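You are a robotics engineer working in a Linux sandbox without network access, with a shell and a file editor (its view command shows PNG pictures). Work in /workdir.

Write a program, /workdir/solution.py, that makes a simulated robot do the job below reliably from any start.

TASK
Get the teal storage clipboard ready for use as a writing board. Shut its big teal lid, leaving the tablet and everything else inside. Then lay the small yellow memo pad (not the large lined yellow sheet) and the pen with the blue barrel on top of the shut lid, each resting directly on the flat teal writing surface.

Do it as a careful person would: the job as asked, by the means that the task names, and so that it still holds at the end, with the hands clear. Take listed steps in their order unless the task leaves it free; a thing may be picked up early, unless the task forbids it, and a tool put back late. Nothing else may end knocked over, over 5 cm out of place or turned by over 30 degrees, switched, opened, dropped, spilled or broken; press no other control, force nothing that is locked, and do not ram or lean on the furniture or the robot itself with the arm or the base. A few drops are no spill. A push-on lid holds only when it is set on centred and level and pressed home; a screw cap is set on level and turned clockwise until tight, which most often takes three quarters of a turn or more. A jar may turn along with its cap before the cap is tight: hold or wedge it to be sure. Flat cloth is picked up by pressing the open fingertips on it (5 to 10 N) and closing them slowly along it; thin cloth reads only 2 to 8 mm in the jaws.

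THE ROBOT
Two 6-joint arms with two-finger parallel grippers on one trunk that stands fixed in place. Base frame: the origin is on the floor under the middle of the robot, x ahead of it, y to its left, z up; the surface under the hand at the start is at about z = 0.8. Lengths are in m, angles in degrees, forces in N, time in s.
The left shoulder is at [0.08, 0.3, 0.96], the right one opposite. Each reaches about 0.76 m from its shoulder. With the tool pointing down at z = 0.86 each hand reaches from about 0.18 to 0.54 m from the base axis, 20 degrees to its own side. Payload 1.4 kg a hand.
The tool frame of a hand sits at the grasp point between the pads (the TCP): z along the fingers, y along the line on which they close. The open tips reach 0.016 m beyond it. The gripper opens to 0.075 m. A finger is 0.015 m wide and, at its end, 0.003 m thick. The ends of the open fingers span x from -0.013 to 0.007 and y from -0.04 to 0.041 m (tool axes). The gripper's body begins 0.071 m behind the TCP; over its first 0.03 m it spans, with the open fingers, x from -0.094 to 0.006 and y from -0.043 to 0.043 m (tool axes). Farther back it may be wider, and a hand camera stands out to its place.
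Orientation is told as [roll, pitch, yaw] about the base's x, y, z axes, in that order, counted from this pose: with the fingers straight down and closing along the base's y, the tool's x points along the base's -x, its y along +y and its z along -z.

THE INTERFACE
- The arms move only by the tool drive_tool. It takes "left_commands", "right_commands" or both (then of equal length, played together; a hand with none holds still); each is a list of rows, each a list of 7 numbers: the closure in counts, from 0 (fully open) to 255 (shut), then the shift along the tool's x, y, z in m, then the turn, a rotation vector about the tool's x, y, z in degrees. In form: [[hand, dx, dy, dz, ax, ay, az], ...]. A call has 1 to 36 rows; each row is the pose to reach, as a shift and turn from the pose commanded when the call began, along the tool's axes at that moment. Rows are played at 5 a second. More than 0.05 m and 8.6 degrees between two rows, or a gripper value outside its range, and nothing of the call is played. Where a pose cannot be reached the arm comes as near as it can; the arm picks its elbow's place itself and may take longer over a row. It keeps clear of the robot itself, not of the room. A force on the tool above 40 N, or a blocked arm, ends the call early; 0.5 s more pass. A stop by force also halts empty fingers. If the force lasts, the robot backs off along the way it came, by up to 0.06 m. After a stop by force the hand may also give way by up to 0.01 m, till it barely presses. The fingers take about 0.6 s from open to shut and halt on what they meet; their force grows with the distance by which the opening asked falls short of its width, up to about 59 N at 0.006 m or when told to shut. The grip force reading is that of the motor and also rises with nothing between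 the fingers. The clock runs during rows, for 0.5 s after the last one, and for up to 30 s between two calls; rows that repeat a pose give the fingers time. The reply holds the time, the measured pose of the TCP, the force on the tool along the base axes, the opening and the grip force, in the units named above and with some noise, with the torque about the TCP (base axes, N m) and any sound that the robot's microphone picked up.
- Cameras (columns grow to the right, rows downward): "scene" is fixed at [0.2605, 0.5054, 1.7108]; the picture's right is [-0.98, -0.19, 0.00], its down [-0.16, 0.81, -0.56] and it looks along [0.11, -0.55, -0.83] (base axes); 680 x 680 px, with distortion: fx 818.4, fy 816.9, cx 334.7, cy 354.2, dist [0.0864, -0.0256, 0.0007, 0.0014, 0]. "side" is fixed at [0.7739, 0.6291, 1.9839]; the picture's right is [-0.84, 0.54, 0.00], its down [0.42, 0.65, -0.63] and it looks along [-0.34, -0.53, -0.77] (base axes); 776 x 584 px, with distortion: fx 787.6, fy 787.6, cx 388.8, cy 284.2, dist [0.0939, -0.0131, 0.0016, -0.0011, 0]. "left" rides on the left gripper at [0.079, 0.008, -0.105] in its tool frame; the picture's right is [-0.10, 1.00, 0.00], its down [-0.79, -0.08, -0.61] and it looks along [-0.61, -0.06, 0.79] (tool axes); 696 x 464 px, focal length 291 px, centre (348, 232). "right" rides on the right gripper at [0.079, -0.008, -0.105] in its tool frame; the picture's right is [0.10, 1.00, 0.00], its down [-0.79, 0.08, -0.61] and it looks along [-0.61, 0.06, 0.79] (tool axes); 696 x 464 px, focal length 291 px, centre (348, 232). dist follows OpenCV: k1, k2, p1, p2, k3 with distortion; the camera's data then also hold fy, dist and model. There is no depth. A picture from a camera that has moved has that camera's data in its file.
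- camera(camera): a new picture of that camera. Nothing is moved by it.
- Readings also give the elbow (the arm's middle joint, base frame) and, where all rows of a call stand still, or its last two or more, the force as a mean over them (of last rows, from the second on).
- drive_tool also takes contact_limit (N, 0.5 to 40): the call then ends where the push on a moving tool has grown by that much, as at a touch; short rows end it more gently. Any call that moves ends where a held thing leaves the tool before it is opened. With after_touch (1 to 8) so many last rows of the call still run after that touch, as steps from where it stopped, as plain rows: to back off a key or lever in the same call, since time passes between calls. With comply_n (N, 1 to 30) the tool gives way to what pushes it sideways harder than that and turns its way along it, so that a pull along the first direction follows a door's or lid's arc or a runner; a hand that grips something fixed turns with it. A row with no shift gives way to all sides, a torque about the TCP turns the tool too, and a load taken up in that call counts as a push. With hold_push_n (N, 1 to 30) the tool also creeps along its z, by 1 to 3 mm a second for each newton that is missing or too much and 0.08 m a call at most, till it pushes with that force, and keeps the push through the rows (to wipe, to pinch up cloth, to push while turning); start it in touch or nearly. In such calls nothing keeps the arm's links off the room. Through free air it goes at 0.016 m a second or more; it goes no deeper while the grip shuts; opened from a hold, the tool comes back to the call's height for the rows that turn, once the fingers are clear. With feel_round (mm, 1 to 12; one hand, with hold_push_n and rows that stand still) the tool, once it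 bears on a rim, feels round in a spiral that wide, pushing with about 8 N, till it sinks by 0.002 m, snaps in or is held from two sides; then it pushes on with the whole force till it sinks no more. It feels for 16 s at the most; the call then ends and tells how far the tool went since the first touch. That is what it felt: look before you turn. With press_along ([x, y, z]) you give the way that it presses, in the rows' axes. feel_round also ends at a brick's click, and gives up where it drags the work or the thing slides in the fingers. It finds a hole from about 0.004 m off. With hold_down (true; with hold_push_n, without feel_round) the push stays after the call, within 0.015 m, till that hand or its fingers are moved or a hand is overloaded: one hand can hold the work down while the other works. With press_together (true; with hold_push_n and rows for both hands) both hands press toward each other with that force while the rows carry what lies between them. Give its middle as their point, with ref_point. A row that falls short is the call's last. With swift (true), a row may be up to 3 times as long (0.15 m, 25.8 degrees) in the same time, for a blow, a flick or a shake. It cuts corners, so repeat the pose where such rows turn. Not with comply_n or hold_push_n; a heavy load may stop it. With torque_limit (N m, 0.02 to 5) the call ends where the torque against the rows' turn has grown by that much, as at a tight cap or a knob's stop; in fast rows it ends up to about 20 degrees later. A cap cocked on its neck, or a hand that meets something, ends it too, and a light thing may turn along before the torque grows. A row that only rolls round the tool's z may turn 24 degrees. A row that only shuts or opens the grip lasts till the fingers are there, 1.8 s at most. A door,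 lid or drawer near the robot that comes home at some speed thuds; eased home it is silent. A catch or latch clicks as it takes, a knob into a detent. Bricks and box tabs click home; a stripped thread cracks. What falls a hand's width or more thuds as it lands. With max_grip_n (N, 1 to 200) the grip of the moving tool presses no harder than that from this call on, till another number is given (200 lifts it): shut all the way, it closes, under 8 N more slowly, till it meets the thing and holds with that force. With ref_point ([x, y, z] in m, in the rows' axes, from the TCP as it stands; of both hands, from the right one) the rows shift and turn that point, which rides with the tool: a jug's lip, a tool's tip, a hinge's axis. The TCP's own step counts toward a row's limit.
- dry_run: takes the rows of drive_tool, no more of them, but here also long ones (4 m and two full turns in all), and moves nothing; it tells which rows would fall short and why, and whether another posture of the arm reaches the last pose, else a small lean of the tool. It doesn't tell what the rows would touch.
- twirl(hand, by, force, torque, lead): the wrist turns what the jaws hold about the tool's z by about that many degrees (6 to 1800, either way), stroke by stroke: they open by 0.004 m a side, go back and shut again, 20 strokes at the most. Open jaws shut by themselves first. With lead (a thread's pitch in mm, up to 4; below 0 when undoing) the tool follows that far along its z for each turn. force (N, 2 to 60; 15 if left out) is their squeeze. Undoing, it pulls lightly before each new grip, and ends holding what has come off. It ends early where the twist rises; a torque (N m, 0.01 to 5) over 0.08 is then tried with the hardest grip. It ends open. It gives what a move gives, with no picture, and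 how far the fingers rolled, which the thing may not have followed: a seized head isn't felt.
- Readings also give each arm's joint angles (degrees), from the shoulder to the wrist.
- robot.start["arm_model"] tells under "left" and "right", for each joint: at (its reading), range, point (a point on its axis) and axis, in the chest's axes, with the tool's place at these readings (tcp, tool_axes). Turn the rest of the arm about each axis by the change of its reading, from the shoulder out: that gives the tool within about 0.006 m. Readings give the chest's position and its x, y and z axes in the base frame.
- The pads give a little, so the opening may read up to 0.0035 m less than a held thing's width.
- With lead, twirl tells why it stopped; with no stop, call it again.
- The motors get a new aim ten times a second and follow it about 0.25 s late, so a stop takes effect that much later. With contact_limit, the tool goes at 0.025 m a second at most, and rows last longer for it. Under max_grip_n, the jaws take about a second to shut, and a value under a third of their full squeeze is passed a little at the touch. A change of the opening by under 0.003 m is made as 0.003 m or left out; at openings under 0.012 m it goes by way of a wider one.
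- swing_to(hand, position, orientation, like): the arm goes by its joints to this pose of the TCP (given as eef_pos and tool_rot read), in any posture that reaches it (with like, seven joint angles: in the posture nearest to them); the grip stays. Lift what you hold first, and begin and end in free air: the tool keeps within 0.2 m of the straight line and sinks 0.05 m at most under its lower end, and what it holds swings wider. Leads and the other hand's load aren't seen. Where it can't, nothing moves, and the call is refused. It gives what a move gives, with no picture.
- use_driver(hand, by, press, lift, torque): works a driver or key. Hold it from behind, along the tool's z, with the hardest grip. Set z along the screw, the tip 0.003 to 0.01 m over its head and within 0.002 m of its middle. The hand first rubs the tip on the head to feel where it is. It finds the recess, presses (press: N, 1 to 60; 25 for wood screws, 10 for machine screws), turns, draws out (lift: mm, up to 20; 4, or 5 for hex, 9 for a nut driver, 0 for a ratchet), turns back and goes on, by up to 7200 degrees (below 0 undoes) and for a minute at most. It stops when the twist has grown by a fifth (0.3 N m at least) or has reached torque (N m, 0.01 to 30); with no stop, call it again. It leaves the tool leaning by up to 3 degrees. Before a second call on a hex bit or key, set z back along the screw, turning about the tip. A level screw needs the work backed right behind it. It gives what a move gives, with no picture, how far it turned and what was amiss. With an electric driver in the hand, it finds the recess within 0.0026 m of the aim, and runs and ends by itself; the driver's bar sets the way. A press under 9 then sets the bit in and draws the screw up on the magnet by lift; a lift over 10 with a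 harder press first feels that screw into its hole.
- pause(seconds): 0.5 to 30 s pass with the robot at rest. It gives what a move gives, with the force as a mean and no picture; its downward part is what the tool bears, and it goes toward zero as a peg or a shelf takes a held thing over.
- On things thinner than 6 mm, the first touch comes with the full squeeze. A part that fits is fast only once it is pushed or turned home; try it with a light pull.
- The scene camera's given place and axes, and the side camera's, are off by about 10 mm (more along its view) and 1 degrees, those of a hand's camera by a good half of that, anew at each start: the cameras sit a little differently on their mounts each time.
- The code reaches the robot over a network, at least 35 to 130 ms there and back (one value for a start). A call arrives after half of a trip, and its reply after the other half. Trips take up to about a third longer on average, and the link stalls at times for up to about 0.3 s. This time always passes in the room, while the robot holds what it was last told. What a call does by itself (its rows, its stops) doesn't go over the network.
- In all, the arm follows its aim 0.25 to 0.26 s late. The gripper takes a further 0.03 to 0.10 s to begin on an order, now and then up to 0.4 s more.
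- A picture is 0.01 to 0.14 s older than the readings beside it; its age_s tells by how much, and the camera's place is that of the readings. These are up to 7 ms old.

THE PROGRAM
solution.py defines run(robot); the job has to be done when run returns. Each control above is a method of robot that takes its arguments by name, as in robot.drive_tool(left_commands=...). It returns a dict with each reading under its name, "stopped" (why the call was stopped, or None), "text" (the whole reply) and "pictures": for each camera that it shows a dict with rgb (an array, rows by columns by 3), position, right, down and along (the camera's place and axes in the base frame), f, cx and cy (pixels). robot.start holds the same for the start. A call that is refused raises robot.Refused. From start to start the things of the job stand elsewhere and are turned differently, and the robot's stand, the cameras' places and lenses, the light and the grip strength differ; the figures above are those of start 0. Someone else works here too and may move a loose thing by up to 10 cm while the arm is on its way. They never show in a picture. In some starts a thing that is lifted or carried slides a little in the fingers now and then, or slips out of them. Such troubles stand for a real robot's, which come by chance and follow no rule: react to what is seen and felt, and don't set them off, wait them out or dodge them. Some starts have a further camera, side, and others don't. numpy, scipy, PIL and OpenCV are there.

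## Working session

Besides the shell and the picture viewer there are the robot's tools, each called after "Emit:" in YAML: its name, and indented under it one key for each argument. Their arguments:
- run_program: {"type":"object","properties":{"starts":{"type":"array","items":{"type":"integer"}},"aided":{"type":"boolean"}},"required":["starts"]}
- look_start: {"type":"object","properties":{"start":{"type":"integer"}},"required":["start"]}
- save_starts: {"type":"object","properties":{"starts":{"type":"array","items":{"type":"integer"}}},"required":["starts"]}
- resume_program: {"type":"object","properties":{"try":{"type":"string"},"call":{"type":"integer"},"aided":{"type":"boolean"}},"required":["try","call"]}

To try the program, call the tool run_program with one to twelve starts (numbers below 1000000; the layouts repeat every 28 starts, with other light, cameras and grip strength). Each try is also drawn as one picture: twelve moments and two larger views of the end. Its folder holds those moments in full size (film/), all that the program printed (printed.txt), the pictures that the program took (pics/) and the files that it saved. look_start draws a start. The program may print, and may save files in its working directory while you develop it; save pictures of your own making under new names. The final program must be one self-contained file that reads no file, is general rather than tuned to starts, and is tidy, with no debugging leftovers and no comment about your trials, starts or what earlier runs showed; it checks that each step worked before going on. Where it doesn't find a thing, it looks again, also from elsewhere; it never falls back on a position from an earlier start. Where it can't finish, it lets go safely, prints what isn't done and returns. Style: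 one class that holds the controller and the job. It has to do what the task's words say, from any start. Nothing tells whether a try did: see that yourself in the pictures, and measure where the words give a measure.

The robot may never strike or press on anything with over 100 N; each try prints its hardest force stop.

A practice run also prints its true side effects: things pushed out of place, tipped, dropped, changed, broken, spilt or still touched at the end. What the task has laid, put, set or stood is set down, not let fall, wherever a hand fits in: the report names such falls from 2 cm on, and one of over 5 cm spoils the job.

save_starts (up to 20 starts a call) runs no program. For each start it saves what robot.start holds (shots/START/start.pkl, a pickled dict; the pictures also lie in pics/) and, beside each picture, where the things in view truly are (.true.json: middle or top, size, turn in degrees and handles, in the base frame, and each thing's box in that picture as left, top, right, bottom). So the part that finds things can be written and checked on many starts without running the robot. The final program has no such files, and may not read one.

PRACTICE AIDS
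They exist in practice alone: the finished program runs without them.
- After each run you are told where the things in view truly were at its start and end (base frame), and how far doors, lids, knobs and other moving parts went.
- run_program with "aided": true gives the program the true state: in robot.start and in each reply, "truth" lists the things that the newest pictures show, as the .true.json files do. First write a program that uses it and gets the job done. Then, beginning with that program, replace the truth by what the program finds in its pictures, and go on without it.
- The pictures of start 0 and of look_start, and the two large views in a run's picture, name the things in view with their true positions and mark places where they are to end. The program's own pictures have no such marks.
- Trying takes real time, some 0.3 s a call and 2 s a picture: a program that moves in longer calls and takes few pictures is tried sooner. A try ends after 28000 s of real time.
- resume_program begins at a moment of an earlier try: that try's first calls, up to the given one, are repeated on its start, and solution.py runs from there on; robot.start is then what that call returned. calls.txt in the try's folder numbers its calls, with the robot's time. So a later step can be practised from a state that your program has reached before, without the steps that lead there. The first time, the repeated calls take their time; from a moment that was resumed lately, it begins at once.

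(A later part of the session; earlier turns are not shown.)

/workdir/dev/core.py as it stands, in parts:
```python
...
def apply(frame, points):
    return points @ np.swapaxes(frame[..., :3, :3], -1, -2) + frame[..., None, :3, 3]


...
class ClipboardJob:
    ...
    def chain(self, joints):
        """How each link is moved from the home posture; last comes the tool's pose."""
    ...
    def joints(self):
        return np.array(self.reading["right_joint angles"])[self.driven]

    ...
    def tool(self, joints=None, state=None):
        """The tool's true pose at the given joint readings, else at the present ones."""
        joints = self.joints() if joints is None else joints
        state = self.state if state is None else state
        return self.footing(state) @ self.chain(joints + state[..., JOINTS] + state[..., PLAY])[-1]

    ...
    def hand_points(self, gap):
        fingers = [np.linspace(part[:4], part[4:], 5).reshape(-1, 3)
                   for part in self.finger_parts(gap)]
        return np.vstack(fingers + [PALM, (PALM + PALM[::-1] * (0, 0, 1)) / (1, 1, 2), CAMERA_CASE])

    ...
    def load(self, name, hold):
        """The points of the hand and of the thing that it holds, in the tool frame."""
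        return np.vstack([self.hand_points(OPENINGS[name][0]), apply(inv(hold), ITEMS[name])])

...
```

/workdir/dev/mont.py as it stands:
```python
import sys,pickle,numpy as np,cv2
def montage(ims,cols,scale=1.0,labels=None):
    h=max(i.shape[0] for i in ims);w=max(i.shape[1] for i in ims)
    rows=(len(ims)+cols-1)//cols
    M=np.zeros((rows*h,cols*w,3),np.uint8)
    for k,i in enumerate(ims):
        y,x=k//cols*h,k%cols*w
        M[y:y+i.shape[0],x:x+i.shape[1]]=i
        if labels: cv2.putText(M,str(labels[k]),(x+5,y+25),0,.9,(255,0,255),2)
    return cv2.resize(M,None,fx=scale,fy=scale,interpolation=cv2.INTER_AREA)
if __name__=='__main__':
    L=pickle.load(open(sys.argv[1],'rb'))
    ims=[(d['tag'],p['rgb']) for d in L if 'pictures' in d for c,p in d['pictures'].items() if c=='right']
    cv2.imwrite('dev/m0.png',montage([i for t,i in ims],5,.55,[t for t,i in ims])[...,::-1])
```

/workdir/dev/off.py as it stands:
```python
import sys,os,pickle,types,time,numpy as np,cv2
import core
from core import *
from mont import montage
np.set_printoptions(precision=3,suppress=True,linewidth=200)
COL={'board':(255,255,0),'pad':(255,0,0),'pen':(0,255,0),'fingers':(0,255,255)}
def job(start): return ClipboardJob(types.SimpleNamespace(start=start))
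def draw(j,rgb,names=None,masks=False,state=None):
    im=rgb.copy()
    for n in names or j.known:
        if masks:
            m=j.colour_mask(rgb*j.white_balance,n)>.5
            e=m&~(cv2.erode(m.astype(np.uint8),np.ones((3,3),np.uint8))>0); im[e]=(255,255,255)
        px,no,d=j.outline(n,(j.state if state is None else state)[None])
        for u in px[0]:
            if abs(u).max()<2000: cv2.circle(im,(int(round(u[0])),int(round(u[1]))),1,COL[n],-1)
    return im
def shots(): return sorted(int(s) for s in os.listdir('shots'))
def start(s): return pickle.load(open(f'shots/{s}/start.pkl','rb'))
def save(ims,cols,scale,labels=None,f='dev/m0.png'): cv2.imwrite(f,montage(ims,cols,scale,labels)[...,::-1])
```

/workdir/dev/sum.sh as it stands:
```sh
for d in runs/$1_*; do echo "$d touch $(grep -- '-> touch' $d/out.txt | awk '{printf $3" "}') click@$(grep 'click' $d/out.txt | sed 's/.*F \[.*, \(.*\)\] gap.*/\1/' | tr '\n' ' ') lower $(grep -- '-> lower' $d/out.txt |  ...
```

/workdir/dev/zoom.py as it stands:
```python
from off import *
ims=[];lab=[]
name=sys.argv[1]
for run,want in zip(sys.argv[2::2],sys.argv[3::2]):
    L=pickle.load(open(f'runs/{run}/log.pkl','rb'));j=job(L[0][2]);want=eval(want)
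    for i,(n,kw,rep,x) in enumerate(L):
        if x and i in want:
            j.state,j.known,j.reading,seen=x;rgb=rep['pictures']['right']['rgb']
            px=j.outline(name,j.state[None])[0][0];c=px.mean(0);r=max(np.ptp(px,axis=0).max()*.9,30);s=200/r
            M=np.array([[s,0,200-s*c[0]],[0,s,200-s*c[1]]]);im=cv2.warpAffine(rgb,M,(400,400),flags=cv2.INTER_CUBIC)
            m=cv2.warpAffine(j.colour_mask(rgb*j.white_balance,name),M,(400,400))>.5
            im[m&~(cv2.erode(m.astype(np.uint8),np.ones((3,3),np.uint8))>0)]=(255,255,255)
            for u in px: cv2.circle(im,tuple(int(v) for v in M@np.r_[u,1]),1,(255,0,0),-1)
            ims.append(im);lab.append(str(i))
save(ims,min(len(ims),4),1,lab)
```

Emit:
run_program:
  starts: [116,119,123,112,115,121]

```text
start 116: the program ran to its end; ended at 342 s after 165 calls; force stops 0; side effects: none; picture: runs/017_start116/film.png
truly, at the start (base frame, m): teal clipboard lid middle [0.449, 0.182, 0.941], turned to 91.0 degrees (shut 0.0, open 110.0); memo pad middle [0.314, -0.199, 0.804], turned -79.0 degrees; teal clipboard writing board top [0.435, 0.184, 0.941], turned 89.0 degrees; blue ballpoint pen middle [0.627, -0.264, 0.805], turned -51.0 degrees; visit form middle [0.445, -0.442, 0.8], its own corners [[0.309, -0.329, 0.8], [0.302, -0.545, 0.801], [0.581, -0.555, 0.8], [0.588, -0.339, 0.8]], 100% lying open; teal clipboard clip middle [0.571, 0.185, 0.941], turned to -0.0 degrees (shut 0.0, open 50.0); blue pen button middle [0.583, -0.21, 0.805], slid to -0.0 (shut 0.0, open 0.005); teal clipboard latch middle [0.425, 0.171, 1.063], turned to -0.0 degrees (shut 0.0, open 30.0); teal storage clipboard middle [0.421, 0.048, 0.814], turned -91.0 degrees; tablet middle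 [0.47, 0.048, 0.81], turned -90.0 degrees; tablet volume-down key middle [0.507, -0.044, 0.812], slid to -0.0 (shut 0.0, open 0.001); teal clipboard pen flap middle [0.258, 0.05, 0.825], turned to -0.0 degrees (shut 0.0, open 91.0); black ballpoint pen middle [0.27, 0.039, 0.808], turned -90.0 degrees; tablet volume-up key middle [0.529, -0.044, 0.812], slid to -0.0 (shut 0.0, open 0.001); memo pad middle [0.313, -0.009, 0.807], turned -91.0 degrees; tablet power key middle [0.567, -0.044, 0.812], slid to -0.0 (shut 0.0, open 0.001)
truly, at the end (base frame, m): teal clipboard lid middle [0.446, 0.047, 0.826], turned to -0.0 degrees (shut 0.0, open 110.0); memo pad middle [0.348, 0.026, 0.832], turned -97.0 degrees; teal clipboard writing board top [0.433, 0.047, 0.828], turned -91.0 degrees; blue ballpoint pen middle [0.627, -0.264, 0.805], turned -51.0 degrees; visit form middle [0.445, -0.442, 0.8], its own corners [[0.309, -0.329, 0.8], [0.302, -0.545, 0.801], [0.581, -0.555, 0.8], [0.588, -0.339, 0.8]], 100% lying open; lab request pad middle [0.425, 0.615, 0.805], turned -84.0 degrees; blue pen button middle [0.583, -0.21, 0.805], slid to -0.0 (shut 0.0, open 0.005); teal clipboard latch middle [0.421, -0.074, 0.812], turned to -0.0 degrees (shut 0.0, open 30.0); teal storage clipboard middle [0.421, 0.048, 0.814], turned -91.0 degrees; teal clipboard pen flap middle [0.258, 0.051, 0.825], turned to -0.0 degrees (shut 0.0, open 91.0); black ballpoint pen middle [0.27, 0.04, 0.808], turned -90.0 degrees; pen pot middle [0.715, 0.52, 0.849], turned -90.0 degrees; touch stylus middle [0.251, 0.029, 0.807], turned 88.0 degrees; rubber stamp middle [0.63, 0.685, 0.839], turned -82.0 degrees; teal clipboard clip middle [0.568, 0.045, 0.831], turned to -0.0 degrees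 (shut 0.0, open 50.0); screen cloth middle [0.392, 0.79, 0.801], its own corners [[0.312, 0.865, 0.801], [0.319, 0.72, 0.801], [0.464, 0.72, 0.801], [0.457, 0.864, 0.801]], 100% lying open
truly, parts that move: teal clipboard lid turns from 0 (shut) to 110 (open) degrees: 91 at the start, -0 to 91 on the way, -0 at the end; teal clipboard clip turns from 0 (shut) to 50 (open) degrees: -0 at the start, -0 to -0 on the way, -0 at the end; blue pen button slides from 0 (shut) to 5 (open) mm: -0 at the start, -0 to -0 on the way, -0 at the end; teal clipboard latch turns from 0 (shut) to 30 (open) degrees: -0 at the start, -0 to 9.9 on the way, -0 at the end; tablet volume-down key slides from 0 (shut) to 1 (open) mm: -0 at the start, -0 to -0 on the way, -0 at the end; teal clipboard pen flap turns from 0 (shut) to 91 (open) degrees: -0 at the start, -0 to -0 on the way, -0 at the end; tablet volume-up key slides from 0 (shut) to 1 (open) mm: -0 at the start, -0 to -0 on the way, -0 at the end; tablet power key slides from 0 (shut) to 1 (open) mm: -0 at the start, -0 to -0 on the way, -0 at the end
Not done: laying the blue pen on the lid

start 119: the program ran to its end; ended at 146 s after 80 calls; force stops 0; side effects: none; picture: runs/017_start119/film.png
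truly, at the start (base frame, m): teal clipboard lid middle [0.449, 0.132, 0.941], turned to 91.0 degrees (shut 0.0, open 110.0); memo pad middle [0.325, -0.25, 0.804], turned 114.0 degrees; teal clipboard writing board top [0.435, 0.134, 0.941], turned 89.0 degrees; blue ballpoint pen middle [0.615, -0.344, 0.805], turned 72.0 degrees; visit form middle [0.445, -0.492, 0.8], its own corners [[0.309, -0.379, 0.8], [0.302, -0.595, 0.801], [0.581, -0.605, 0.8], [0.588, -0.389, 0.8]], 100% lying open; blue pen button middle [0.594, -0.41, 0.805], slid to -0.0 (shut 0.0, open 0.005); tablet volume-down key middle [0.507, -0.094, 0.812], slid to -0.0 (shut 0.0, open 0.001); teal clipboard clip middle [0.571, 0.135, 0.941], turned to -0.0 degrees (shut 0.0, open 50.0); tablet volume-up key middle [0.529, -0.094, 0.812], slid to -0.0 (shut 0.0, open 0.001); teal clipboard latch middle [0.425, 0.121, 1.063], turned to -0.0 degrees (shut 0.0, open 30.0); memo pad middle [0.313, -0.059, 0.807], turned -91.0 degrees; lab request pad middle [0.425, 0.565, 0.805], turned -84.0 degrees; teal storage clipboard middle [0.421, -0.002, 0.814], turned -91.0 degrees; tablet middle [0.47, -0.002, 0.81], turned -90.0 degrees; touch stylus middle [0.251, -0.021, 0.807], turned 88.0 degrees; black ballpoint pen middle [0.27, -0.011, 0.808], turned -90.0 degrees
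truly, at the end (base frame, m): teal clipboard lid middle [0.446, -0.003, 0.826], turned to -0.0 degrees (shut 0.0, open 110.0); memo pad middle [0.348, -0.018, 0.832], turned 83.0 degrees; teal clipboard writing board top [0.433, -0.003, 0.828], turned -91.0 degrees; blue ballpoint pen middle [0.447, 0.0, 0.833], turned 88.0 degrees; lab request pad middle [0.425, 0.565, 0.805], turned -84.0 degrees; teal clipboard latch middle [0.421, -0.124, 0.812], turned to -0.0 degrees (shut 0.0, open 30.0); blue pen button middle [0.445, -0.07, 0.833], slid to -0.0 (shut 0.0, open 0.005); visit form middle [0.445, -0.492, 0.8], its own corners [[0.309, -0.379, 0.8], [0.302, -0.595, 0.801], [0.581, -0.605, 0.8], [0.588, -0.389, 0.8]], 100% lying open; teal storage clipboard middle [0.421, -0.002, 0.814], turned -91.0 degrees; touch stylus middle [0.251, -0.021, 0.807], turned 88.0 degrees; black ballpoint pen middle [0.27, -0.01, 0.808], turned -90.0 degrees; teal clipboard pen flap middle [0.258, 0.001, 0.825], turned to -0.0 degrees (shut 0.0, open 91.0); screen cloth middle [0.392, 0.74, 0.801], its own corners [[0.312, 0.815, 0.801], [0.319, 0.67, 0.801], [0.464, 0.67, 0.801], [0.457, 0.814, 0.801]], 100% lying open; teal clipboard clip middle [0.568, -0.005, 0.831], turned to -0.0 degrees (shut 0.0, open 50.0); rubber stamp middle [0.63, 0.635, 0.839], turned -82.0 degrees; pen pot middle [0.715, 0.47, 0.849], turned -90.0 degrees
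truly, parts that move: teal clipboard lid turns from 0 (shut) to 110 (open) degrees: 91 at the start, -0 to 91 on the way, -0 at the end; blue pen button slides from 0 (shut) to 5 (open) mm: -0 at the start, -0 to -0 on the way, -0 at the end; tablet volume-down key slides from 0 (shut) to 1 (open) mm: -0 at the start, -0 to -0 on the way, -0 at the end; teal clipboard clip turns from 0 (shut) to 50 (open) degrees: -0 at the start, -0 to -0 on the way, -0 at the end; tablet volume-up key slides from 0 (shut) to 1 (open) mm: -0 at the start, -0 to -0 on the way, -0 at the end; teal clipboard latch turns from 0 (shut) to 30 (open) degrees: -0 at the start, -0 to 9.5 on the way, -0 at the end; teal clipboard pen flap turns from 0 (shut) to 91 (open) degrees: -0 at the start, -0 to -0 on the way, -0 at the end; ink pad lid turns from 0 (shut) to 115 (open) degrees: -0 at the start, -0 to -0 on the way, -0 at the end
The clipboard is ready.

start 123: the program ran to its end; ended at 175 s after 103 calls; force stops 0; side effects: none; picture: runs/017_start123/film.png
truly, at the start (base frame, m): teal clipboard lid middle [0.449, 0.132, 0.941], turned to 91.0 degrees (shut 0.0, open 110.0); memo pad middle [0.319, -0.241, 0.804], turned 109.0 degrees; teal clipboard writing board top [0.435, 0.134, 0.941], turned 89.0 degrees; blue ballpoint pen middle [0.631, -0.271, 0.805], turned -110.0 degrees; visit form middle [0.445, -0.492, 0.8], its own corners [[0.309, -0.379, 0.8], [0.302, -0.595, 0.801], [0.581, -0.605, 0.8], [0.588, -0.389, 0.8]], 100% lying open; teal clipboard clip middle [0.571, 0.135, 0.941], turned to -0.0 degrees (shut 0.0, open 50.0); tablet volume-down key middle [0.507, -0.094, 0.812], slid to -0.0 (shut 0.0, open 0.001); teal clipboard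 latch middle [0.425, 0.121, 1.063], turned to -0.0 degrees (shut 0.0, open 30.0); tablet volume-up key middle [0.529, -0.094, 0.812], slid to -0.0 (shut 0.0, open 0.001); memo pad middle [0.313, -0.059, 0.807], turned -91.0 degrees; lab request pad middle [0.425, 0.565, 0.805], turned -84.0 degrees; blue pen button middle [0.654, -0.205, 0.805], slid to -0.0 (shut 0.0, open 0.005); teal storage clipboard middle [0.421, -0.002, 0.814], turned -91.0 degrees; tablet middle [0.47, -0.002, 0.81], turned -90.0 degrees; touch stylus middle [0.251, -0.021, 0.807], turned 88.0 degrees; black ballpoint pen middle [0.27, -0.011, 0.808], turned -90.0 degrees
truly, at the end (base frame, m): teal clipboard lid middle [0.446, -0.003, 0.826], turned to -0.0 degrees (shut 0.0, open 110.0); memo pad middle [0.345, -0.043, 0.832], turned 94.0 degrees; teal clipboard writing board top [0.433, -0.003, 0.828], turned -91.0 degrees; blue ballpoint pen middle [0.435, -0.019, 0.833], turned -50.0 degrees; lab request pad middle [0.425, 0.565, 0.805], turned -84.0 degrees; teal clipboard latch middle [0.421, -0.124, 0.812], turned to -0.0 degrees (shut 0.0, open 30.0); visit form middle [0.445, -0.492, 0.8], its own corners [[0.309, -0.379, 0.8], [0.302, -0.595, 0.801], [0.581, -0.605, 0.8], [0.588, -0.389, 0.8]], 100% lying open; teal storage clipboard middle [0.421, -0.002, 0.814], turned -91.0 degrees; touch stylus middle [0.251, -0.021, 0.807], turned 88.0 degrees; black ballpoint pen middle [0.27, -0.011, 0.808], turned -90.0 degrees; teal clipboard pen flap middle [0.258, 0.001, 0.825], turned to -0.0 degrees (shut 0.0, open 91.0); blue pen button middle [0.389, 0.034, 0.833], slid to -0.0 (shut 0.0, open 0.005); screen cloth middle [0.392, 0.74, 0.801], its own corners [[0.312, 0.815,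 0.801], [0.319, 0.67, 0.801], [0.464, 0.67, 0.801], [0.457, 0.814, 0.801]], 100% lying open; black pen button middle [0.269, 0.059, 0.808], slid to -0.0 (shut 0.0, open 0.005); pen pot middle [0.715, 0.47, 0.849], turned -90.0 degrees; rubber stamp middle [0.63, 0.635, 0.839], turned -82.0 degrees
truly, parts that move: teal clipboard lid turns from 0 (shut) to 110 (open) degrees: 91 at the start, -0 to 91 on the way, -0 at the end; teal clipboard clip turns from 0 (shut) to 50 (open) degrees: -0 at the start, -0 to -0 on the way, -0 at the end; tablet volume-down key slides from 0 (shut) to 1 (open) mm: -0 at the start, -0 to -0 on the way, -0 at the end; teal clipboard latch turns from 0 (shut) to 30 (open) degrees: -0 at the start, -0 to 6.8 on the way, -0 at the end; tablet volume-up key slides from 0 (shut) to 1 (open) mm: -0 at the start, -0 to -0 on the way, -0 at the end; blue pen button slides from 0 (shut) to 5 (open) mm: -0 at the start, -0 to -0 on the way, -0 at the end; teal clipboard pen flap turns from 0 (shut) to 91 (open) degrees: -0 at the start, -0 to -0 on the way, -0 at the end; ink pad lid turns from 0 (shut) to 115 (open) degrees: -0 at the start, -0 to -0 on the way, -0 at the end
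The clipboard is ready.

start 112: the program ran to its end; ended at 167 s after 89 calls; force stops 0; side effects: none; picture: runs/017_start112/film.png
truly, at the start (base frame, m): teal clipboard lid middle [0.399, 0.132, 0.941], turned to 91.0 degrees (shut 0.0, open 110.0); memo pad middle [0.422, -0.275, 0.804], turned 168.0 degrees; teal clipboard writing board top [0.385, 0.134, 0.941], turned 89.0 degrees; blue ballpoint pen middle [0.531, -0.188, 0.805], turned -12.0 degrees; blue pen button middle [0.463, -0.174, 0.805], slid to -0.0 (shut 0.0, open 0.005); visit form middle [0.395, -0.492, 0.8], its own corners [[0.259, -0.379, 0.8], [0.252, -0.595, 0.801], [0.531, -0.605, 0.8], [0.538, -0.389, 0.8]], 100% lying open; teal clipboard clip middle [0.521, 0.135, 0.941], turned to -0.0 degrees (shut 0.0, open 50.0); tablet volume-down key middle [0.457, -0.094, 0.812], slid to -0.0 (shut 0.0, open 0.001); tablet volume-up key middle [0.479, -0.094, 0.812], slid to -0.0 (shut 0.0, open 0.001); tablet power key middle [0.517, -0.094, 0.812], slid to -0.0 (shut 0.0, open 0.001); teal clipboard latch middle [0.375, 0.121, 1.063], turned to -0.0 degrees (shut 0.0, open 30.0); lab request pad middle [0.375, 0.565, 0.805], turned -84.0 degrees; memo pad middle [0.263, -0.059, 0.807], turned -91.0 degrees; tablet middle [0.42, -0.002, 0.81], turned -90.0 degrees; teal storage clipboard middle [0.371, -0.002, 0.814], turned -91.0 degrees; pen pot middle [0.665, 0.47, 0.849], turned -90.0 degrees
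truly, at the end (base frame, m): teal clipboard lid middle [0.396, -0.003, 0.826], turned to -0.0 degrees (shut 0.0, open 110.0); memo pad middle [0.295, -0.003, 0.832], turned -86.0 degrees; teal clipboard writing board top [0.383, -0.003, 0.828], turned -91.0 degrees; blue ballpoint pen middle [0.402, -0.011, 0.833], turned -57.0 degrees; lab request pad middle [0.375, 0.565, 0.805], turned -84.0 degrees; teal clipboard latch middle [0.371, -0.124, 0.812], turned to -0.0 degrees (shut 0.0, open 30.0); visit form middle [0.395, -0.492, 0.8], its own corners [[0.259, -0.379, 0.8], [0.252, -0.595, 0.801], [0.531, -0.605, 0.8], [0.538, -0.389, 0.8]], 100% lying open; pen pot middle [0.665, 0.47, 0.849], turned -90.0 degrees; rubber stamp middle [0.58, 0.635, 0.839], turned -82.0 degrees; teal storage clipboard middle [0.371, -0.002, 0.814], turned -91.0 degrees; teal clipboard clip middle [0.518, -0.005, 0.831], turned to -0.0 degrees (shut 0.0, open 50.0); blue pen button middle [0.364, 0.047, 0.833], slid to -0.0 (shut 0.0, open 0.005); screen cloth middle [0.342, 0.74, 0.801], its own corners [[0.262, 0.815, 0.801], [0.269, 0.67, 0.801], [0.414, 0.67, 0.801], [0.407, 0.814, 0.801]], 100% lying open; touch stylus middle [0.201, -0.021, 0.807], turned 88.0 degrees; black ballpoint pen middle [0.22, -0.011, 0.808], turned -90.0 degrees; teal clipboard pen flap middle [0.208, 0.001, 0.825], turned to -0.0 degrees (shut 0.0, open 91.0)
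truly, parts that move: teal clipboard lid turns from 0 (shut) to 110 (open) degrees: 91 at the start, -0 to 91 on the way, -0 at the end; blue pen button slides from 0 (shut) to 5 (open) mm: -0 at the start, -0 to -0 on the way, -0 at the end; teal clipboard clip turns from 0 (shut) to 50 (open) degrees: -0 at the start, -0 to -0 on the way, -0 at the end; tablet volume-down key slides from 0 (shut) to 1 (open) mm: -0 at the start, -0 to -0 on the way, -0 at the end; tablet volume-up key slides from 0 (shut) to 1 (open) mm: -0 at the start, -0 to -0 on the way, -0 at the end; tablet power key slides from 0 (shut) to 1 (open) mm: -0 at the start, -0 to -0 on the way, -0 at the end; teal clipboard latch turns from 0 (shut) to 30 (open) degrees: -0 at the start, -0 to 9 on the way, -0 at the end; teal clipboard pen flap turns from 0 (shut) to 91 (open) degrees: -0 at the start, -0 to -0 on the way, -0 at the end
The clipboard is ready.

start 115: the program ran to its end; ended at 165 s after 91 calls; force stops 0; side effects: none; picture: runs/017_start115/film.png
truly, at the start (base frame, m): teal clipboard lid middle [0.399, 0.182, 0.941], turned to 91.0 degrees (shut 0.0, open 110.0); memo pad middle [0.345, -0.153, 0.804], turned -34.0 degrees; teal clipboard writing board top [0.385, 0.184, 0.941], turned 89.0 degrees; blue ballpoint pen middle [0.533, -0.17, 0.805], turned 105.0 degrees; visit form middle [0.395, -0.442, 0.8], its own corners [[0.259, -0.329, 0.8], [0.252, -0.545, 0.801], [0.531, -0.555, 0.8], [0.538, -0.339, 0.8]], 100% lying open; teal clipboard clip middle [0.521, 0.185, 0.941], turned to -0.0 degrees (shut 0.0, open 50.0); blue pen button middle [0.552, -0.237, 0.805], slid to -0.0 (shut 0.0, open 0.005); teal clipboard latch middle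 [0.375, 0.171, 1.063], turned to -0.0 degrees (shut 0.0, open 30.0); tablet middle [0.42, 0.048, 0.81], turned -90.0 degrees; teal storage clipboard middle [0.371, 0.048, 0.814], turned -91.0 degrees; tablet volume-down key middle [0.457, -0.044, 0.812], slid to -0.0 (shut 0.0, open 0.001); tablet volume-up key middle [0.479, -0.044, 0.812], slid to -0.0 (shut 0.0, open 0.001); tablet power key middle [0.517, -0.044, 0.812], slid to -0.0 (shut 0.0, open 0.001); teal clipboard pen flap middle [0.208, 0.05, 0.825], turned to -0.0 degrees (shut 0.0, open 91.0); lab request pad middle [0.375, 0.615, 0.805], turned -84.0 degrees; black ballpoint pen middle [0.22, 0.039, 0.808], turned -90.0 degrees
truly, at the end (base frame, m): teal clipboard lid middle [0.396, 0.047, 0.826], turned to -0.0 degrees (shut 0.0, open 110.0); memo pad middle [0.297, 0.003, 0.832], turned 84.0 degrees; teal clipboard writing board top [0.383, 0.047, 0.828], turned -91.0 degrees; blue ballpoint pen middle [0.39, 0.043, 0.833], turned 135.0 degrees; visit form middle [0.395, -0.442, 0.8], its own corners [[0.259, -0.329, 0.8], [0.252, -0.545, 0.801], [0.531, -0.555, 0.8], [0.538, -0.339, 0.8]], 100% lying open; lab request pad middle [0.375, 0.615, 0.805], turned -84.0 degrees; teal clipboard latch middle [0.371, -0.075, 0.812], turned to -0.0 degrees (shut 0.0, open 30.0); tablet power key middle [0.517, -0.044, 0.812], slid to -0.0 (shut 0.0, open 0.001); blue pen button middle [0.44, -0.005, 0.833], slid to -0.0 (shut 0.0, open 0.005); black pen button middle [0.219, 0.109, 0.808], slid to -0.0 (shut 0.0, open 0.005); pen pot middle [0.665, 0.52, 0.849], turned -90.0 degrees; teal storage clipboard middle [0.371, 0.047, 0.814], turned -91.0 degrees; memo pad middle [0.263, -0.009, 0.807], turned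 -91.0 degrees; tablet middle [0.42, 0.048, 0.81], turned -90.0 degrees; rubber stamp middle [0.58, 0.685, 0.839], turned -82.0 degrees; teal clipboard pen flap middle [0.208, 0.05, 0.825], turned to -0.0 degrees (shut 0.0, open 91.0)
truly, parts that move: teal clipboard lid turns from 0 (shut) to 110 (open) degrees: 91 at the start, -0 to 91 on the way, -0 at the end; teal clipboard clip turns from 0 (shut) to 50 (open) degrees: -0 at the start, -0 to -0 on the way, -0 at the end; blue pen button slides from 0 (shut) to 5 (open) mm: -0 at the start, -0 to -0 on the way, -0 at the end; teal clipboard latch turns from 0 (shut) to 30 (open) degrees: -0 at the start, -0 to 7.5 on the way, -0 at the end; tablet volume-down key slides from 0 (shut) to 1 (open) mm: -0 at the start, -0 to -0 on the way, -0 at the end; tablet volume-up key slides from 0 (shut) to 1 (open) mm: -0 at the start, -0 to -0 on the way, -0 at the end; tablet power key slides from 0 (shut) to 1 (open) mm: -0 at the start, -0 to -0 on the way, -0 at the end; teal clipboard pen flap turns from 0 (shut) to 91 (open) degrees: -0 at the start, -0 to -0 on the way, -0 at the end
The clipboard is ready.

start 121: the program ran to its end; ended at 164 s after 91 calls; force stops 0; side effects: none; picture: runs/017_start121/film.png
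truly, at the start (base frame, m): teal clipboard lid middle [0.399, 0.132, 0.941], turned to 91.0 degrees (shut 0.0, open 110.0); memo pad middle [0.434, -0.267, 0.804], turned -74.0 degrees; teal clipboard writing board top [0.385, 0.134, 0.941], turned 89.0 degrees; blue ballpoint pen middle [0.618, -0.349, 0.805], turned -85.0 degrees; visit form middle [0.395, -0.492, 0.8], its own corners [[0.259, -0.379, 0.8], [0.252, -0.595, 0.801], [0.531, -0.605, 0.8], [0.538, -0.389, 0.8]], 100% lying open; teal clipboard clip middle [0.521, 0.135, 0.941], turned to -0.0 degrees (shut 0.0, open 50.0); tablet volume-down key middle [0.457, -0.094, 0.812], slid to -0.0 (shut 0.0, open 0.001); blue pen button middle [0.612, -0.279, 0.805], slid to -0.0 (shut 0.0, open 0.005); tablet volume-up key middle [0.479, -0.094, 0.812], slid to -0.0 (shut 0.0, open 0.001); tablet power key middle [0.517, -0.094, 0.812], slid to -0.0 (shut 0.0, open 0.001); teal clipboard latch middle [0.375, 0.121, 1.063], turned to -0.0 degrees (shut 0.0, open 30.0); lab request pad middle [0.375, 0.565, 0.805], turned -84.0 degrees; memo pad middle [0.263, -0.059, 0.807], turned -91.0 degrees; tablet middle [0.42, -0.002, 0.81], turned -90.0 degrees; teal storage clipboard middle [0.371, -0.002, 0.814], turned -91.0 degrees; pen pot middle [0.665, 0.47, 0.849], turned -90.0 degrees
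truly, at the end (base frame, m): teal clipboard lid middle [0.396, -0.003, 0.826], turned to -0.0 degrees (shut 0.0, open 110.0); memo pad middle [0.296, -0.004, 0.832], turned -89.0 degrees; teal clipboard writing board top [0.383, -0.003, 0.828], turned -91.0 degrees; blue ballpoint pen middle [0.378, -0.011, 0.833], turned -86.0 degrees; lab request pad middle [0.375, 0.565, 0.805], turned -84.0 degrees; teal clipboard latch middle [0.371, -0.124, 0.812], turned to -0.0 degrees (shut 0.0, open 30.0); visit form middle [0.395, -0.492, 0.8], its own corners [[0.259, -0.379, 0.8], [0.252, -0.595, 0.801], [0.531, -0.605, 0.8], [0.538, -0.389, 0.8]], 100% lying open; memo pad middle [0.263, -0.059, 0.807], turned -91.0 degrees; pen pot middle [0.665, 0.47, 0.849], turned -90.0 degrees; rubber stamp middle [0.58, 0.635, 0.839], turned -82.0 degrees; tablet middle [0.42, -0.002, 0.81], turned -90.0 degrees; teal storage clipboard middle [0.371, -0.002, 0.814], turned -91.0 degrees; teal clipboard clip middle [0.518, -0.005, 0.831], turned to -0.0 degrees (shut 0.0, open 50.0); blue pen button middle [0.372, 0.058, 0.833], slid to -0.0 (shut 0.0, open 0.005); screen cloth middle [0.342, 0.74, 0.801], its own corners [[0.262, 0.815, 0.801], [0.269, 0.67, 0.801], [0.414, 0.67, 0.801], [0.407, 0.814, 0.801]], 100% lying open; touch stylus middle [0.201, -0.021, 0.807], turned 88.0 degrees
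truly, parts that move: teal clipboard lid turns from 0 (shut) to 110 (open) degrees: 91 at the start, -0 to 91 on the way, -0 at the end; teal clipboard clip turns from 0 (shut) to 50 (open) degrees: -0 at the start, -0 to -0 on the way, -0 at the end; tablet volume-down key slides from 0 (shut) to 1 (open) mm: -0 at the start, -0 to -0 on the way, -0 at the end; blue pen button slides from 0 (shut) to 5 (open) mm: -0 at the start, -0 to -0 on the way, -0 at the end; tablet volume-up key slides from 0 (shut) to 1 (open) mm: -0 at the start, -0 to -0 on the way, -0 at the end; tablet power key slides from 0 (shut) to 1 (open) mm: -0 at the start, -0 to -0 on the way, -0 at the end; teal clipboard latch turns from 0 (shut) to 30 (open) degrees: -0 at the start, -0 to 9.4 on the way, -0 at the end; teal clipboard pen flap turns from 0 (shut) to 91 (open) degrees: -0 at the start, -0 to -0 on the way, -0 at the end
The clipboard is ready.
```

```bash
cd /workdir && sh dev/sum.sh 017 | cut -c6-260; grep -E " look|^handle|-> pick|^find" runs/017_start116/out.txt | sed 's/^ *//; s/board \[[^]]*\]//; s/pad \[[^]]*\]/P/; s/, / /g; s/\b0\.\([0-9]\)/.\1/g' | sed -n 8,50p | cut -c1-130
```

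```text
017_start112 touch 0.8471 0.8440  click@6.7  lower -0.0013 0.0039 0.0013 0.0021  pick False True True  rake 0 stay 0 looks 18 
017_start115 touch 0.8475 0.8437  click@9.9  lower -0.0025 0.0075 0.0019 0.0008  pick False True True  rake 0 stay 0 looks 19 
017_start116 touch 0.8474 0.8441  click@7.2  lower -0.0015 0.0028  pick False True False False False False False False False False False False False False  rake 0 stay 0 looks 52 
017_start119 touch 0.8488 0.8456  click@6.1  lower 0.0001 0.0078 0.0081 0.0008  pick True True  rake 0 stay 0 looks 15 
017_start121 touch 0.8455 0.8424  click@7.4  lower -0.0020 -0.0002 0.0030 -0.0005  pick False True True  rake 0 stay 0 looks 19 
017_start123 touch 0.8494 0.8454  click@10.5  lower -0.0008 0.0022 0.0090 0.0120 -0.0075  pick True False True  rake 0 stay 0 looks 19 
find (board)
#14 look  | bo .54/.95
find (board)
#30 look  | bo .54/.97
find (pad)
#34 look  P pen [.606 -.256 .811 -2.9 10.0 -42.9] | bo .21/.91 pa 1.00/.94 pe 1.00/.94
handle (pad)
#37 look P | pa 1.00/.96
#39 look | pa .59/.97
-> pick False 1.3s
find (board)
#42 look  | bo .54/.98
find (pad)
#44 look  P | bo .48/.97 pa .63/.94
handle (pad)
#47 look  P | bo .22/.97 pa 1.00/.96
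#49 look P | pa 1.00/.97
-> pick True .5s
find (board)
#66 look  P | bo .54/.98 pa 1.00/.94
find (pen)
#68 look pen [.619 -.259 .806 -4.1 5.7 -46.7] | pe 1.00/.70
handle (pen)
#71 look pen [.631 -.269 .805 .0 .0 -51.0] | pa 1.00/.54 pe 1.00/.98
-> pick False .3s
find (board)
#74 look  P | bo .54/.99 pa 1.00/.95
find (pen)
#76 look pen [.624 -.261 .805 .0 -.0 -49.9] | pa .55/.55 pe 1.00/.79
handle (pen)
#79 look pen [.641 -.276 .805 .0 .0 -51.6] | pe 1.00/.98
-> pick False .2s
find (board)
#82 look  P | bo .55/.97 pa 1.00/.97
find (pen)
#84 look pen [.624 -.261 .805 .0 -.0 -50.0] | pe 1.00/.84
handle (pen)
#87 look pen [.642 -.277 .805 .0 .0 -51.6] | pe 1.00/.99
-> pick False .2s
find (board)
#90 look  P | bo .54/.99 pa 1.00/.96
find (pen)
#92 look pen [.624 -.259 .805 .0 -.0 -49.9] | pe 1.00/.81
```

```bash
cd /workdir && tail -qn1 runs/017*/out.txt | cut -c1-200; sed -n 1,16p runs/017_start116/out.txt | cut -c1-140; grep -E "^ *#(2[89]|3[0-9]|7[5-9]) " runs/017_start116/out.txt | sed 's/^ *//; s/  */ /g; s/, / /g; s/\b0\.\([0-9]\)/.\1/g; s/F \[.*//' | cut -c1-190; for s in 112 115 121; do grep -B9 -m1 -- "-> pick" runs/017_start$s/out.txt | grep " look" | sed 's/^ *//; s/board \[[^]]*\]//; s/pen \[[^]]*\]//;s/, / /g; s/\b0\.\([0-9]\)/.\1/g'; done
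```

```text
state [-0.0901 -0.556   0.2012  2.6738 -1.0078  2.4066  0.      0.      0.      0.      0.      0.      0.0001  0.0001  0.0004  0.001   0.0026  0.0127 -0.2205  0.3686  0.3781]
state [-0.0066 -0.2037 -0.8818 -2.1965 -0.2842  2.142   0.      0.      0.      0.      0.      0.     -0.0001  0.     -0.0017 -0.0026  0.0043  0.0044  0.0447  0.1746  0.2179]
state [ 0.1437 -0.6524  0.0655  4.695  -0.6093  5.1917  0.      0.      0.      0.      0.      0.     -0.0006  0.0007  0.002  -0.001  -0.0005  0.005  -0.7645 -0.3229 -0.061 ]
state [ 0.0098 -0.4764 -0.2556 -1.4465 -0.9445 -2.0451  0.      0.      0.      0.      0.      0.     -0.     -0.      0.0017 -0.0012 -0.0032  0.0033 -0.4912 -0.2862 -0.1888]
state [-0.0716 -0.1912 -0.0653  3.0248  0.4847  0.6549  0.      0.      0.      0.      0.      0.      0.0002 -0.      0.0009 -0.0016  0.001  -0.0087 -0.0505 -0.0906 -0.1427]
state [-0.113  -0.3523  0.0299 -4.0602  0.552  -1.598   0.      0.      0.      0.      0.      0.      0.0001 -0.0002  0.0005 -0.004   0.0017 -0.0025 -0.1952 -0.3226 -0.0685]
#0 look | fi 0.45/0.99
#1 d 0 <[ 0.398 -0.303  0.884] [-0. -0.  0.]> low 0.8682 F [1.3, -0.1, 0.1] gap 0.075  
find (board)
  #3 d 16 <[ 0.364 -0.087  1.245] [ 60.  19. -31.]> low 1.1878 F [2.0, -0.1, -0.8] gap 0.075  
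  #4 look board [0.431, 0.047, 0.8, 0.0, -0.0, 0.7, 91.6] | bo 0.51/0.92
-> find {'board'} 0.8s
find (board)
  #5 d 24 <[ 0.414 -0.133  1.198] [-37. -27. 108.]> low 1.1640 F [-0.5, -1.4, -2.9] gap 0.075  
  #6 look board [0.434, 0.044, 0.8, 0.0, -0.0, -0.6, 91.6] | bo 0.46/0.92
-> find {'board'} 0.7s
ease_lid_down ()
  #7 d 18 <[0.348 0.062 1.134] [ 48. -18. -19.]> low 1.0953 F [0.3, -0.4, 2.1] gap 0.075  
  #8 look board [0.427, 0.045, 0.8, 0.0, 0.0, -0.1, 91.6] | bo 0.54/0.98
  #9 d 25 <[0.343 0.09  1.013] [ 47. -17. -18.]> low 0.9741 F [2.9, 3.6, 0.5] gap 0.075  
  #10 d 25 <[ 0.343 -0.114  0.876] [ 58. -14. -21.]> low 0.8347 F [2.6, 2.2, -1.7] gap 0.075  
  #11 d 7 <[ 0.341 -0.115  0.932] [ 58. -13. -21.]> low 0.8902 F [1.0, 0.8, -3.3] gap 0.075  
#28 d 7 <[ .423 -.055 .898] [-0. -0. 34.]> low .8827 
#29 d 12 <[ .361 -.247 1.115] [-22. -40. 78.]> low 1.0895 
#30 look board [.418 .044 .8 .2 .1 -.3 -.0] | bo .54/.97
#33 d 9 <[ .331 -.177 1.003] [-21. 14. 87.]> low .9749 
#34 look board [.414 .044 .8 .2 .1 -.9 -.0] pad [.312 -.199 .805 -.0 -.0 101.1] pen [.606 -.256 .811 -2.9 10.0 -42.9] | bo .21/.91 pa 1.00/.94 pe 1.00/.94
#35 d 6 <[ .314 -.197 .879] [ -1. 0. 101.]> low .8632 
#36 d 3 <[ .314 -.197 .879] [ -1. 0. 101.]> low .8632 
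#37 look pad [.314 -.199 .805 .0 -.0 101.0] | pa 1.00/.96
#38 d 4 <[ .316 -.198 .85 ] [ -1. -0. 101.]> low .8335 
#39 look | pa .59/.97
#75 d 10 <[ .597 -.239 1.009] [-30. 5. 104.]> low .9754 
#76 look pen [.624 -.261 .805 .0 -.0 -49.9] | pa .55/.55 pe 1.00/.79
#77 d 23 <[ .622 -.257 .882] [ 7. -20. -52.]> low .8637 
#78 d 3 <[ .622 -.256 .882] [ 7. -20. -52.]> low .8637 
#79 look pen [.641 -.276 .805 .0 .0 -51.6] | pe 1.00/.98
#32 look  pad [.422 -.274 .805 -.0 -.0 169.2]  | bo .23/.99 pa 1.00/.97 pe 1.00/.88
#35 look   | bo .21/.96 pa .56/1.00 pe .43/.99
#36 look pad [.345 -.153 .805 .0 .0 -33.5] | pa 1.00/.99
#38 look pad [.318 -.231 .805 .1 -.0 144.2] | pa .53/.98
#35 look pad [.436 -.266 .804 .0 .0 106.6] | pa 1.00/.97
#37 look pad [.421 -.209 .804 -.0 -.0 106.9] | pa 1.00/.99
```

```bash
cd /workdir && python3 dev/zoom.py pen 017_start116 '[34,68,71,76,79,84,87,92]'; cat > dev/st.py <<'E'
from off import *
L=pickle.load(open(f'runs/{sys.argv[1]}/log.pkl','rb'))
for i,(n,kw,rep,x) in enumerate(L[:int(sys.argv[2])]):
    if x: print(i,np.array(x[2]['right_joint angles']).round().astype(int),x[0][:6].round(1),(x[0][12:18]*1e3).round().astype(int),x[0][18:21].round(1))
E
python3 dev/st.py 017_start116 88 | sed 's/  */ /g'
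```

```text
0 [ 0 27 0 93 60 90 0] [-0. 0. -0. -0. -0. -0.] [ 0 0 0 -2 1 4] [-0. -0. 0.]
4 [11 3 0 67 67 41 72] [-0. 0.1 1.2 3.6 -0.1 3.4] [ 0 0 0 -2 1 4] [-0. -0.1 0. ]
6 [ 26 3 0 58 72 74 -70] [-0. 0.2 1.5 2.7 0.4 4.3] [ 0 0 -1 -1 0 4] [-0.3 -0.1 -0. ]
8 [46 5 0 80 41 82 56] [-0. 0.1 1.6 3.2 -0.5 3.7] [ 0 0 -1 -1 0 4] [-0.5 -0.3 -0. ]
12 [ 12 -10 0 147 -9 50 41] [-0. 0.2 0.9 3.6 -0.6 3.8] [ 0 0 0 -1 0 4] [-0.4 -0.3 -0. ]
14 [ 3 -17 0 95 62 62 -61] [-0.1 0.3 0.2 4.5 -1.1 3.9] [ 0 0 0 -1 0 4] [-0.7 -0.4 -0.1]
30 [ 3 -18 0 95 63 63 -62] [-0.1 0.3 0.1 4.7 -1.2 3.9] [ 0 0 0 -1 0 4] [-0.7 -0.5 -0.1]
34 [ 47 2 0 102 67 116 -47] [-0.1 -0.1 -0.8 5.5 -1.1 4.6] [ 0 0 -2 -1 0 5] [-0.7 -0.4 -0.1]
37 [ 34 4 0 123 48 91 -71] [-0.1 -0.1 0.2 4.7 -0.9 4.6] [ 0 0 -1 -1 0 5] [-0.7 -0.4 -0.1]
39 [ 34 7 0 127 41 91 -72] [-0.1 -0.1 0.2 4.7 -0.9 4.6] [ 0 0 -1 -1 0 5] [-0.7 -0.4 -0.1]
42 [ 3 -18 0 95 62 63 -64] [-0.1 -0.1 0.2 4.6 -0.9 4.6] [ 0 0 -1 -1 0 5] [-0.7 -0.5 -0.1]
44 [ 15 11 0 101 65 71 13] [-0.1 -0.1 0.2 4.6 -0.8 4.8] [ 0 0 -1 -1 -1 5] [-0.8 -0.4 -0.1]
47 [ 20 12 0 113 50 90 -83] [-0.1 -0.2 0.3 4.6 -0.7 4.9] [ 0 0 -1 -1 -1 5] [-0.8 -0.4 -0.1]
49 [ 20 15 0 117 43 90 -83] [-0.1 -0.2 0.6 4.4 -0.7 4.9] [ 0 0 -1 -1 0 5] [-0.8 -0.4 -0.1]
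66 [ 2 -18 0 95 63 62 -64] [-0.1 -0.1 0.4 4.4 -0.7 4.9] [ 0 0 -1 -1 0 5] [-0.8 -0.4 -0.1]
68 [ 15 24 0 73 48 95 -97] [-0.1 -0. 0.1 4.6 -0.6 4.9] [ 0 0 0 -1 -1 5] [-0.8 -0.4 -0.1]
71 [ 7 52 0 51 52 106 47] [-0.1 -0.2 0.2 4.6 -0.6 5. ] [ 0 0 0 -1 -1 5] [-0.8 -0.4 -0.1]
74 [ 2 -17 0 94 63 62 -64] [-0.1 -0.1 0.1 4.6 -0.6 5. ] [ 0 0 0 -1 -1 5] [-0.8 -0.4 -0.1]
76 [ 13 29 0 69 48 94 -98] [-0.1 -0.2 0.1 4.6 -0.6 5. ] [ 0 0 0 -1 -1 5] [-0.8 -0.4 -0.1]
79 [ 5 60 0 36 62 103 49] [-0.1 -0.3 0.2 4.6 -0.6 5. ] [ 0 0 0 -1 -1 5] [-0.8 -0.4 -0.1]
82 [ 2 -18 0 95 62 62 -63] [-0.1 -0.3 0.1 4.6 -0.6 5. ] [ 0 0 0 -1 -1 5] [-0.8 -0.4 -0.1]
84 [ 12 32 0 64 50 94 -98] [-0. -0.3 0.1 4.6 -0.6 5. ] [ 0 0 0 -1 -1 5] [-0.8 -0.4 -0.1]
87 [ 5 61 0 35 63 103 49] [-0. -0.4 0.1 4.6 -0.6 5.1] [ 0 0 0 -1 -1 5] [-0.8 -0.4 -0.1]
```

View /workdir/dev/m0.png

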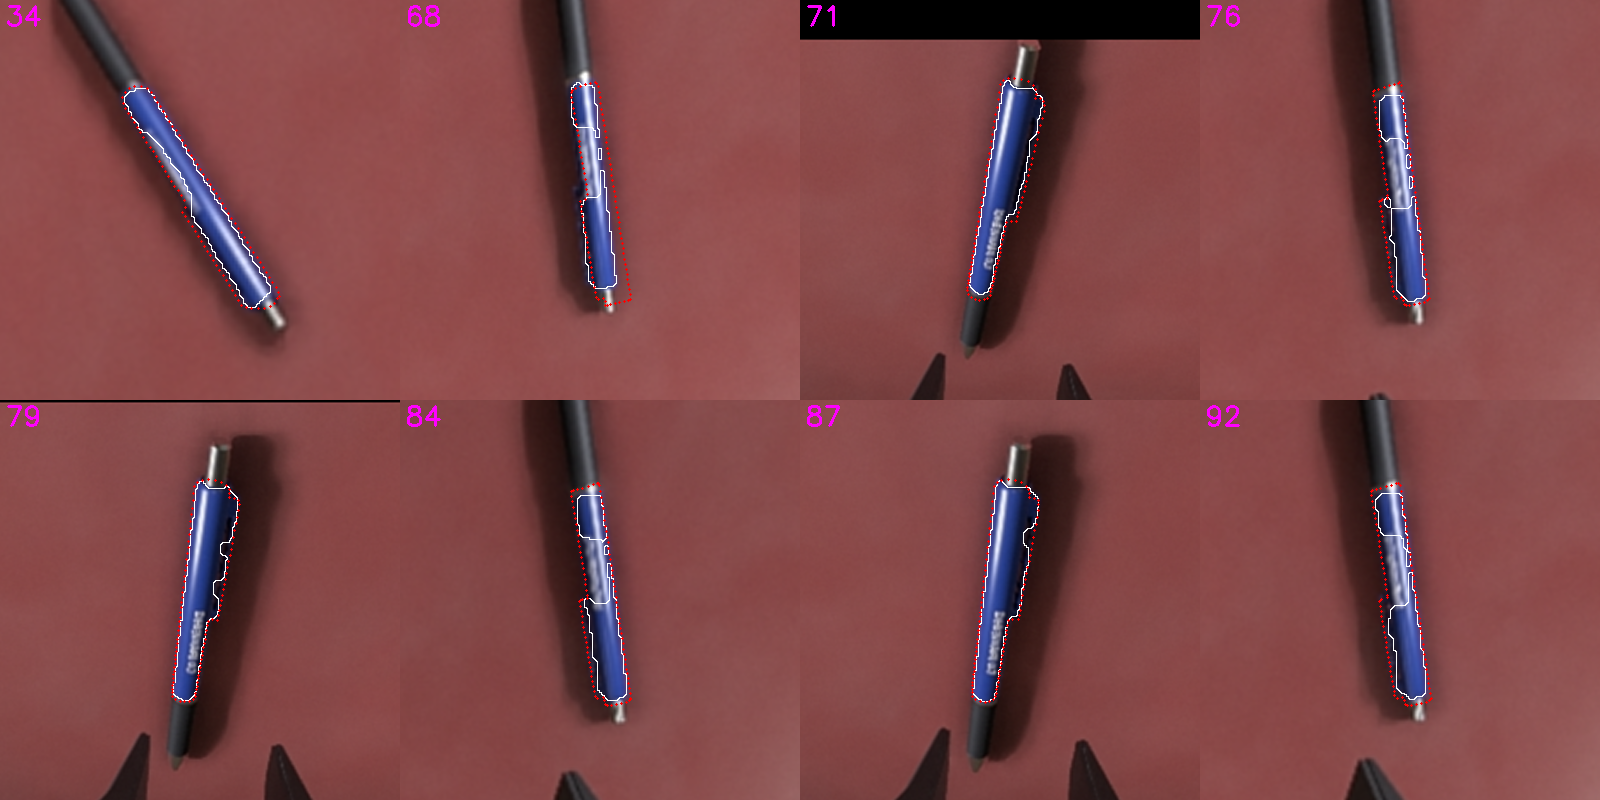

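```bash
cd /workdir && cat > dev/ct.py <<'E'
from off import *
import glob
def contacts(L):
    "indices of replies where the jaws have just shut on a thing lying on the desk"
    return [i-1 for i,(n,kw,rep,x) in enumerate(L) if n=='drive_tool' and 'max_grip_n' in kw and kw['right_commands'][0][0]==255 and L[i-1][2]['right_ft_force'][2]>1.5 and L[i-1][2]['right_eef_pos'][2]<.84 and L[i-1][2]['right_finger_gap']>.015]
if __name__=='__main__':
  for d in sorted(glob.glob('runs/01[0467]*')):
    L=pickle.load(open(d+'/log.pkl','rb'));j=job(L[0][2]);o=[]
    for i in contacts(L):
        j.state=next(x[3][0] for x in L[i::-1] if x[3]);j.reading=L[i][2];T=j.tool()
        low=apply(T,j.hand_points(j.reading['right_finger_gap']))[:,2].min()
        if low<.82:o.append('%.2f:%+.1f(e%d)'%(norm((T[:3,3]-j.pivots[0])[:2]),(low-.8)*1e3,j.joints()[2]))
    print(d[5:],*sorted(o))
E
python3 dev/ct.py; python3 - <<'E'
import sys; sys.path.insert(0,'/workdir/dev')
from off import *
j=job(start(0)); print(j.pivots,j.axes,j.limits.T,sep='\n')
L=pickle.load(open('runs/017_start116/log.pkl','rb'));j=job(L[0][2])
for i in (3,35,75,77):
    j.reading=L[i][2]; print(i,j.chain(j.joints())[-1][:3,3],L[i][2]['right_eef_pos'])
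E
```

```text
010_start30 0.44:+0.2(e79) 0.49:+1.6(e70)
010_start34 0.40:+1.6(e100)
010_start35 0.27:-0.9(e131) 0.56:+2.9(e48)
010_start38 0.30:-0.5(e112) 0.39:+0.3(e94)
010_start40 0.29:+2.2(e146)
010_start41 0.35:+1.0(e100) 0.46:+1.7(e70)
014_start29 0.34:+1.1(e113) 0.37:+1.4(e110) 0.48:+0.8(e65) 0.49:+0.7(e78)
014_start94 0.30:-1.1(e112) 0.31:+1.7(e120) 0.39:-0.5(e96) 0.40:+1.2(e99) 0.49:+1.0(e52)
016_start122 0.30:-0.3(e112) 0.39:-0.3(e93) 0.50:+1.1(e64) 0.52:-0.3(e48) 0.57:-0.4(e55) 0.58:+2.1(e45) 0.60:-0.6(e47)
016_start63 0.31:+0.1(e122) 0.48:-0.7(e67) 0.52:+3.4(e43) 0.56:+3.3(e49) 0.59:+3.5(e56)
017_start112 0.32:-1.1(e109)
017_start115 0.27:-2.5(e121) 0.49:+0.5(e61)
017_start116 0.32:-2.0(e120)
017_start119 0.27:+0.0(e131) 0.56:+3.6(e49)
017_start121 0.37:-1.7(e106) 0.56:-0.1(e56)
017_start123 0.27:-0.9(e129)
[[ 0.06  -0.3    0.919]
 [ 0.08  -0.3    0.96 ]
 [ 0.199 -0.301  1.196]
 [ 0.441 -0.302  1.125]
 [ 0.48  -0.302  1.051]
 [ 0.441 -0.302  1.015]]
[[ 0.     0.     1.   ]
 [ 0.005  1.     0.   ]
 [ 0.005  1.     0.   ]
 [ 0.005  1.     0.   ]
 [-1.     0.005 -0.003]
 [ 0.003  0.008 -1.   ]]
[[-148.  -88.    2.  -88.    2. -118.]
 [ 173.  118.  175.   88.  178.  118.]]
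3 [ 0.364 -0.087  1.245] [0.3639, -0.0871, 1.2448]
35 [ 0.316 -0.182  0.887] [0.3156, -0.1814, 0.8874]
75 [ 0.597 -0.23   1.026] [0.5969, -0.2298, 1.0261]
77 [ 0.619 -0.254  0.889] [0.6191, -0.2533, 0.8894]
```

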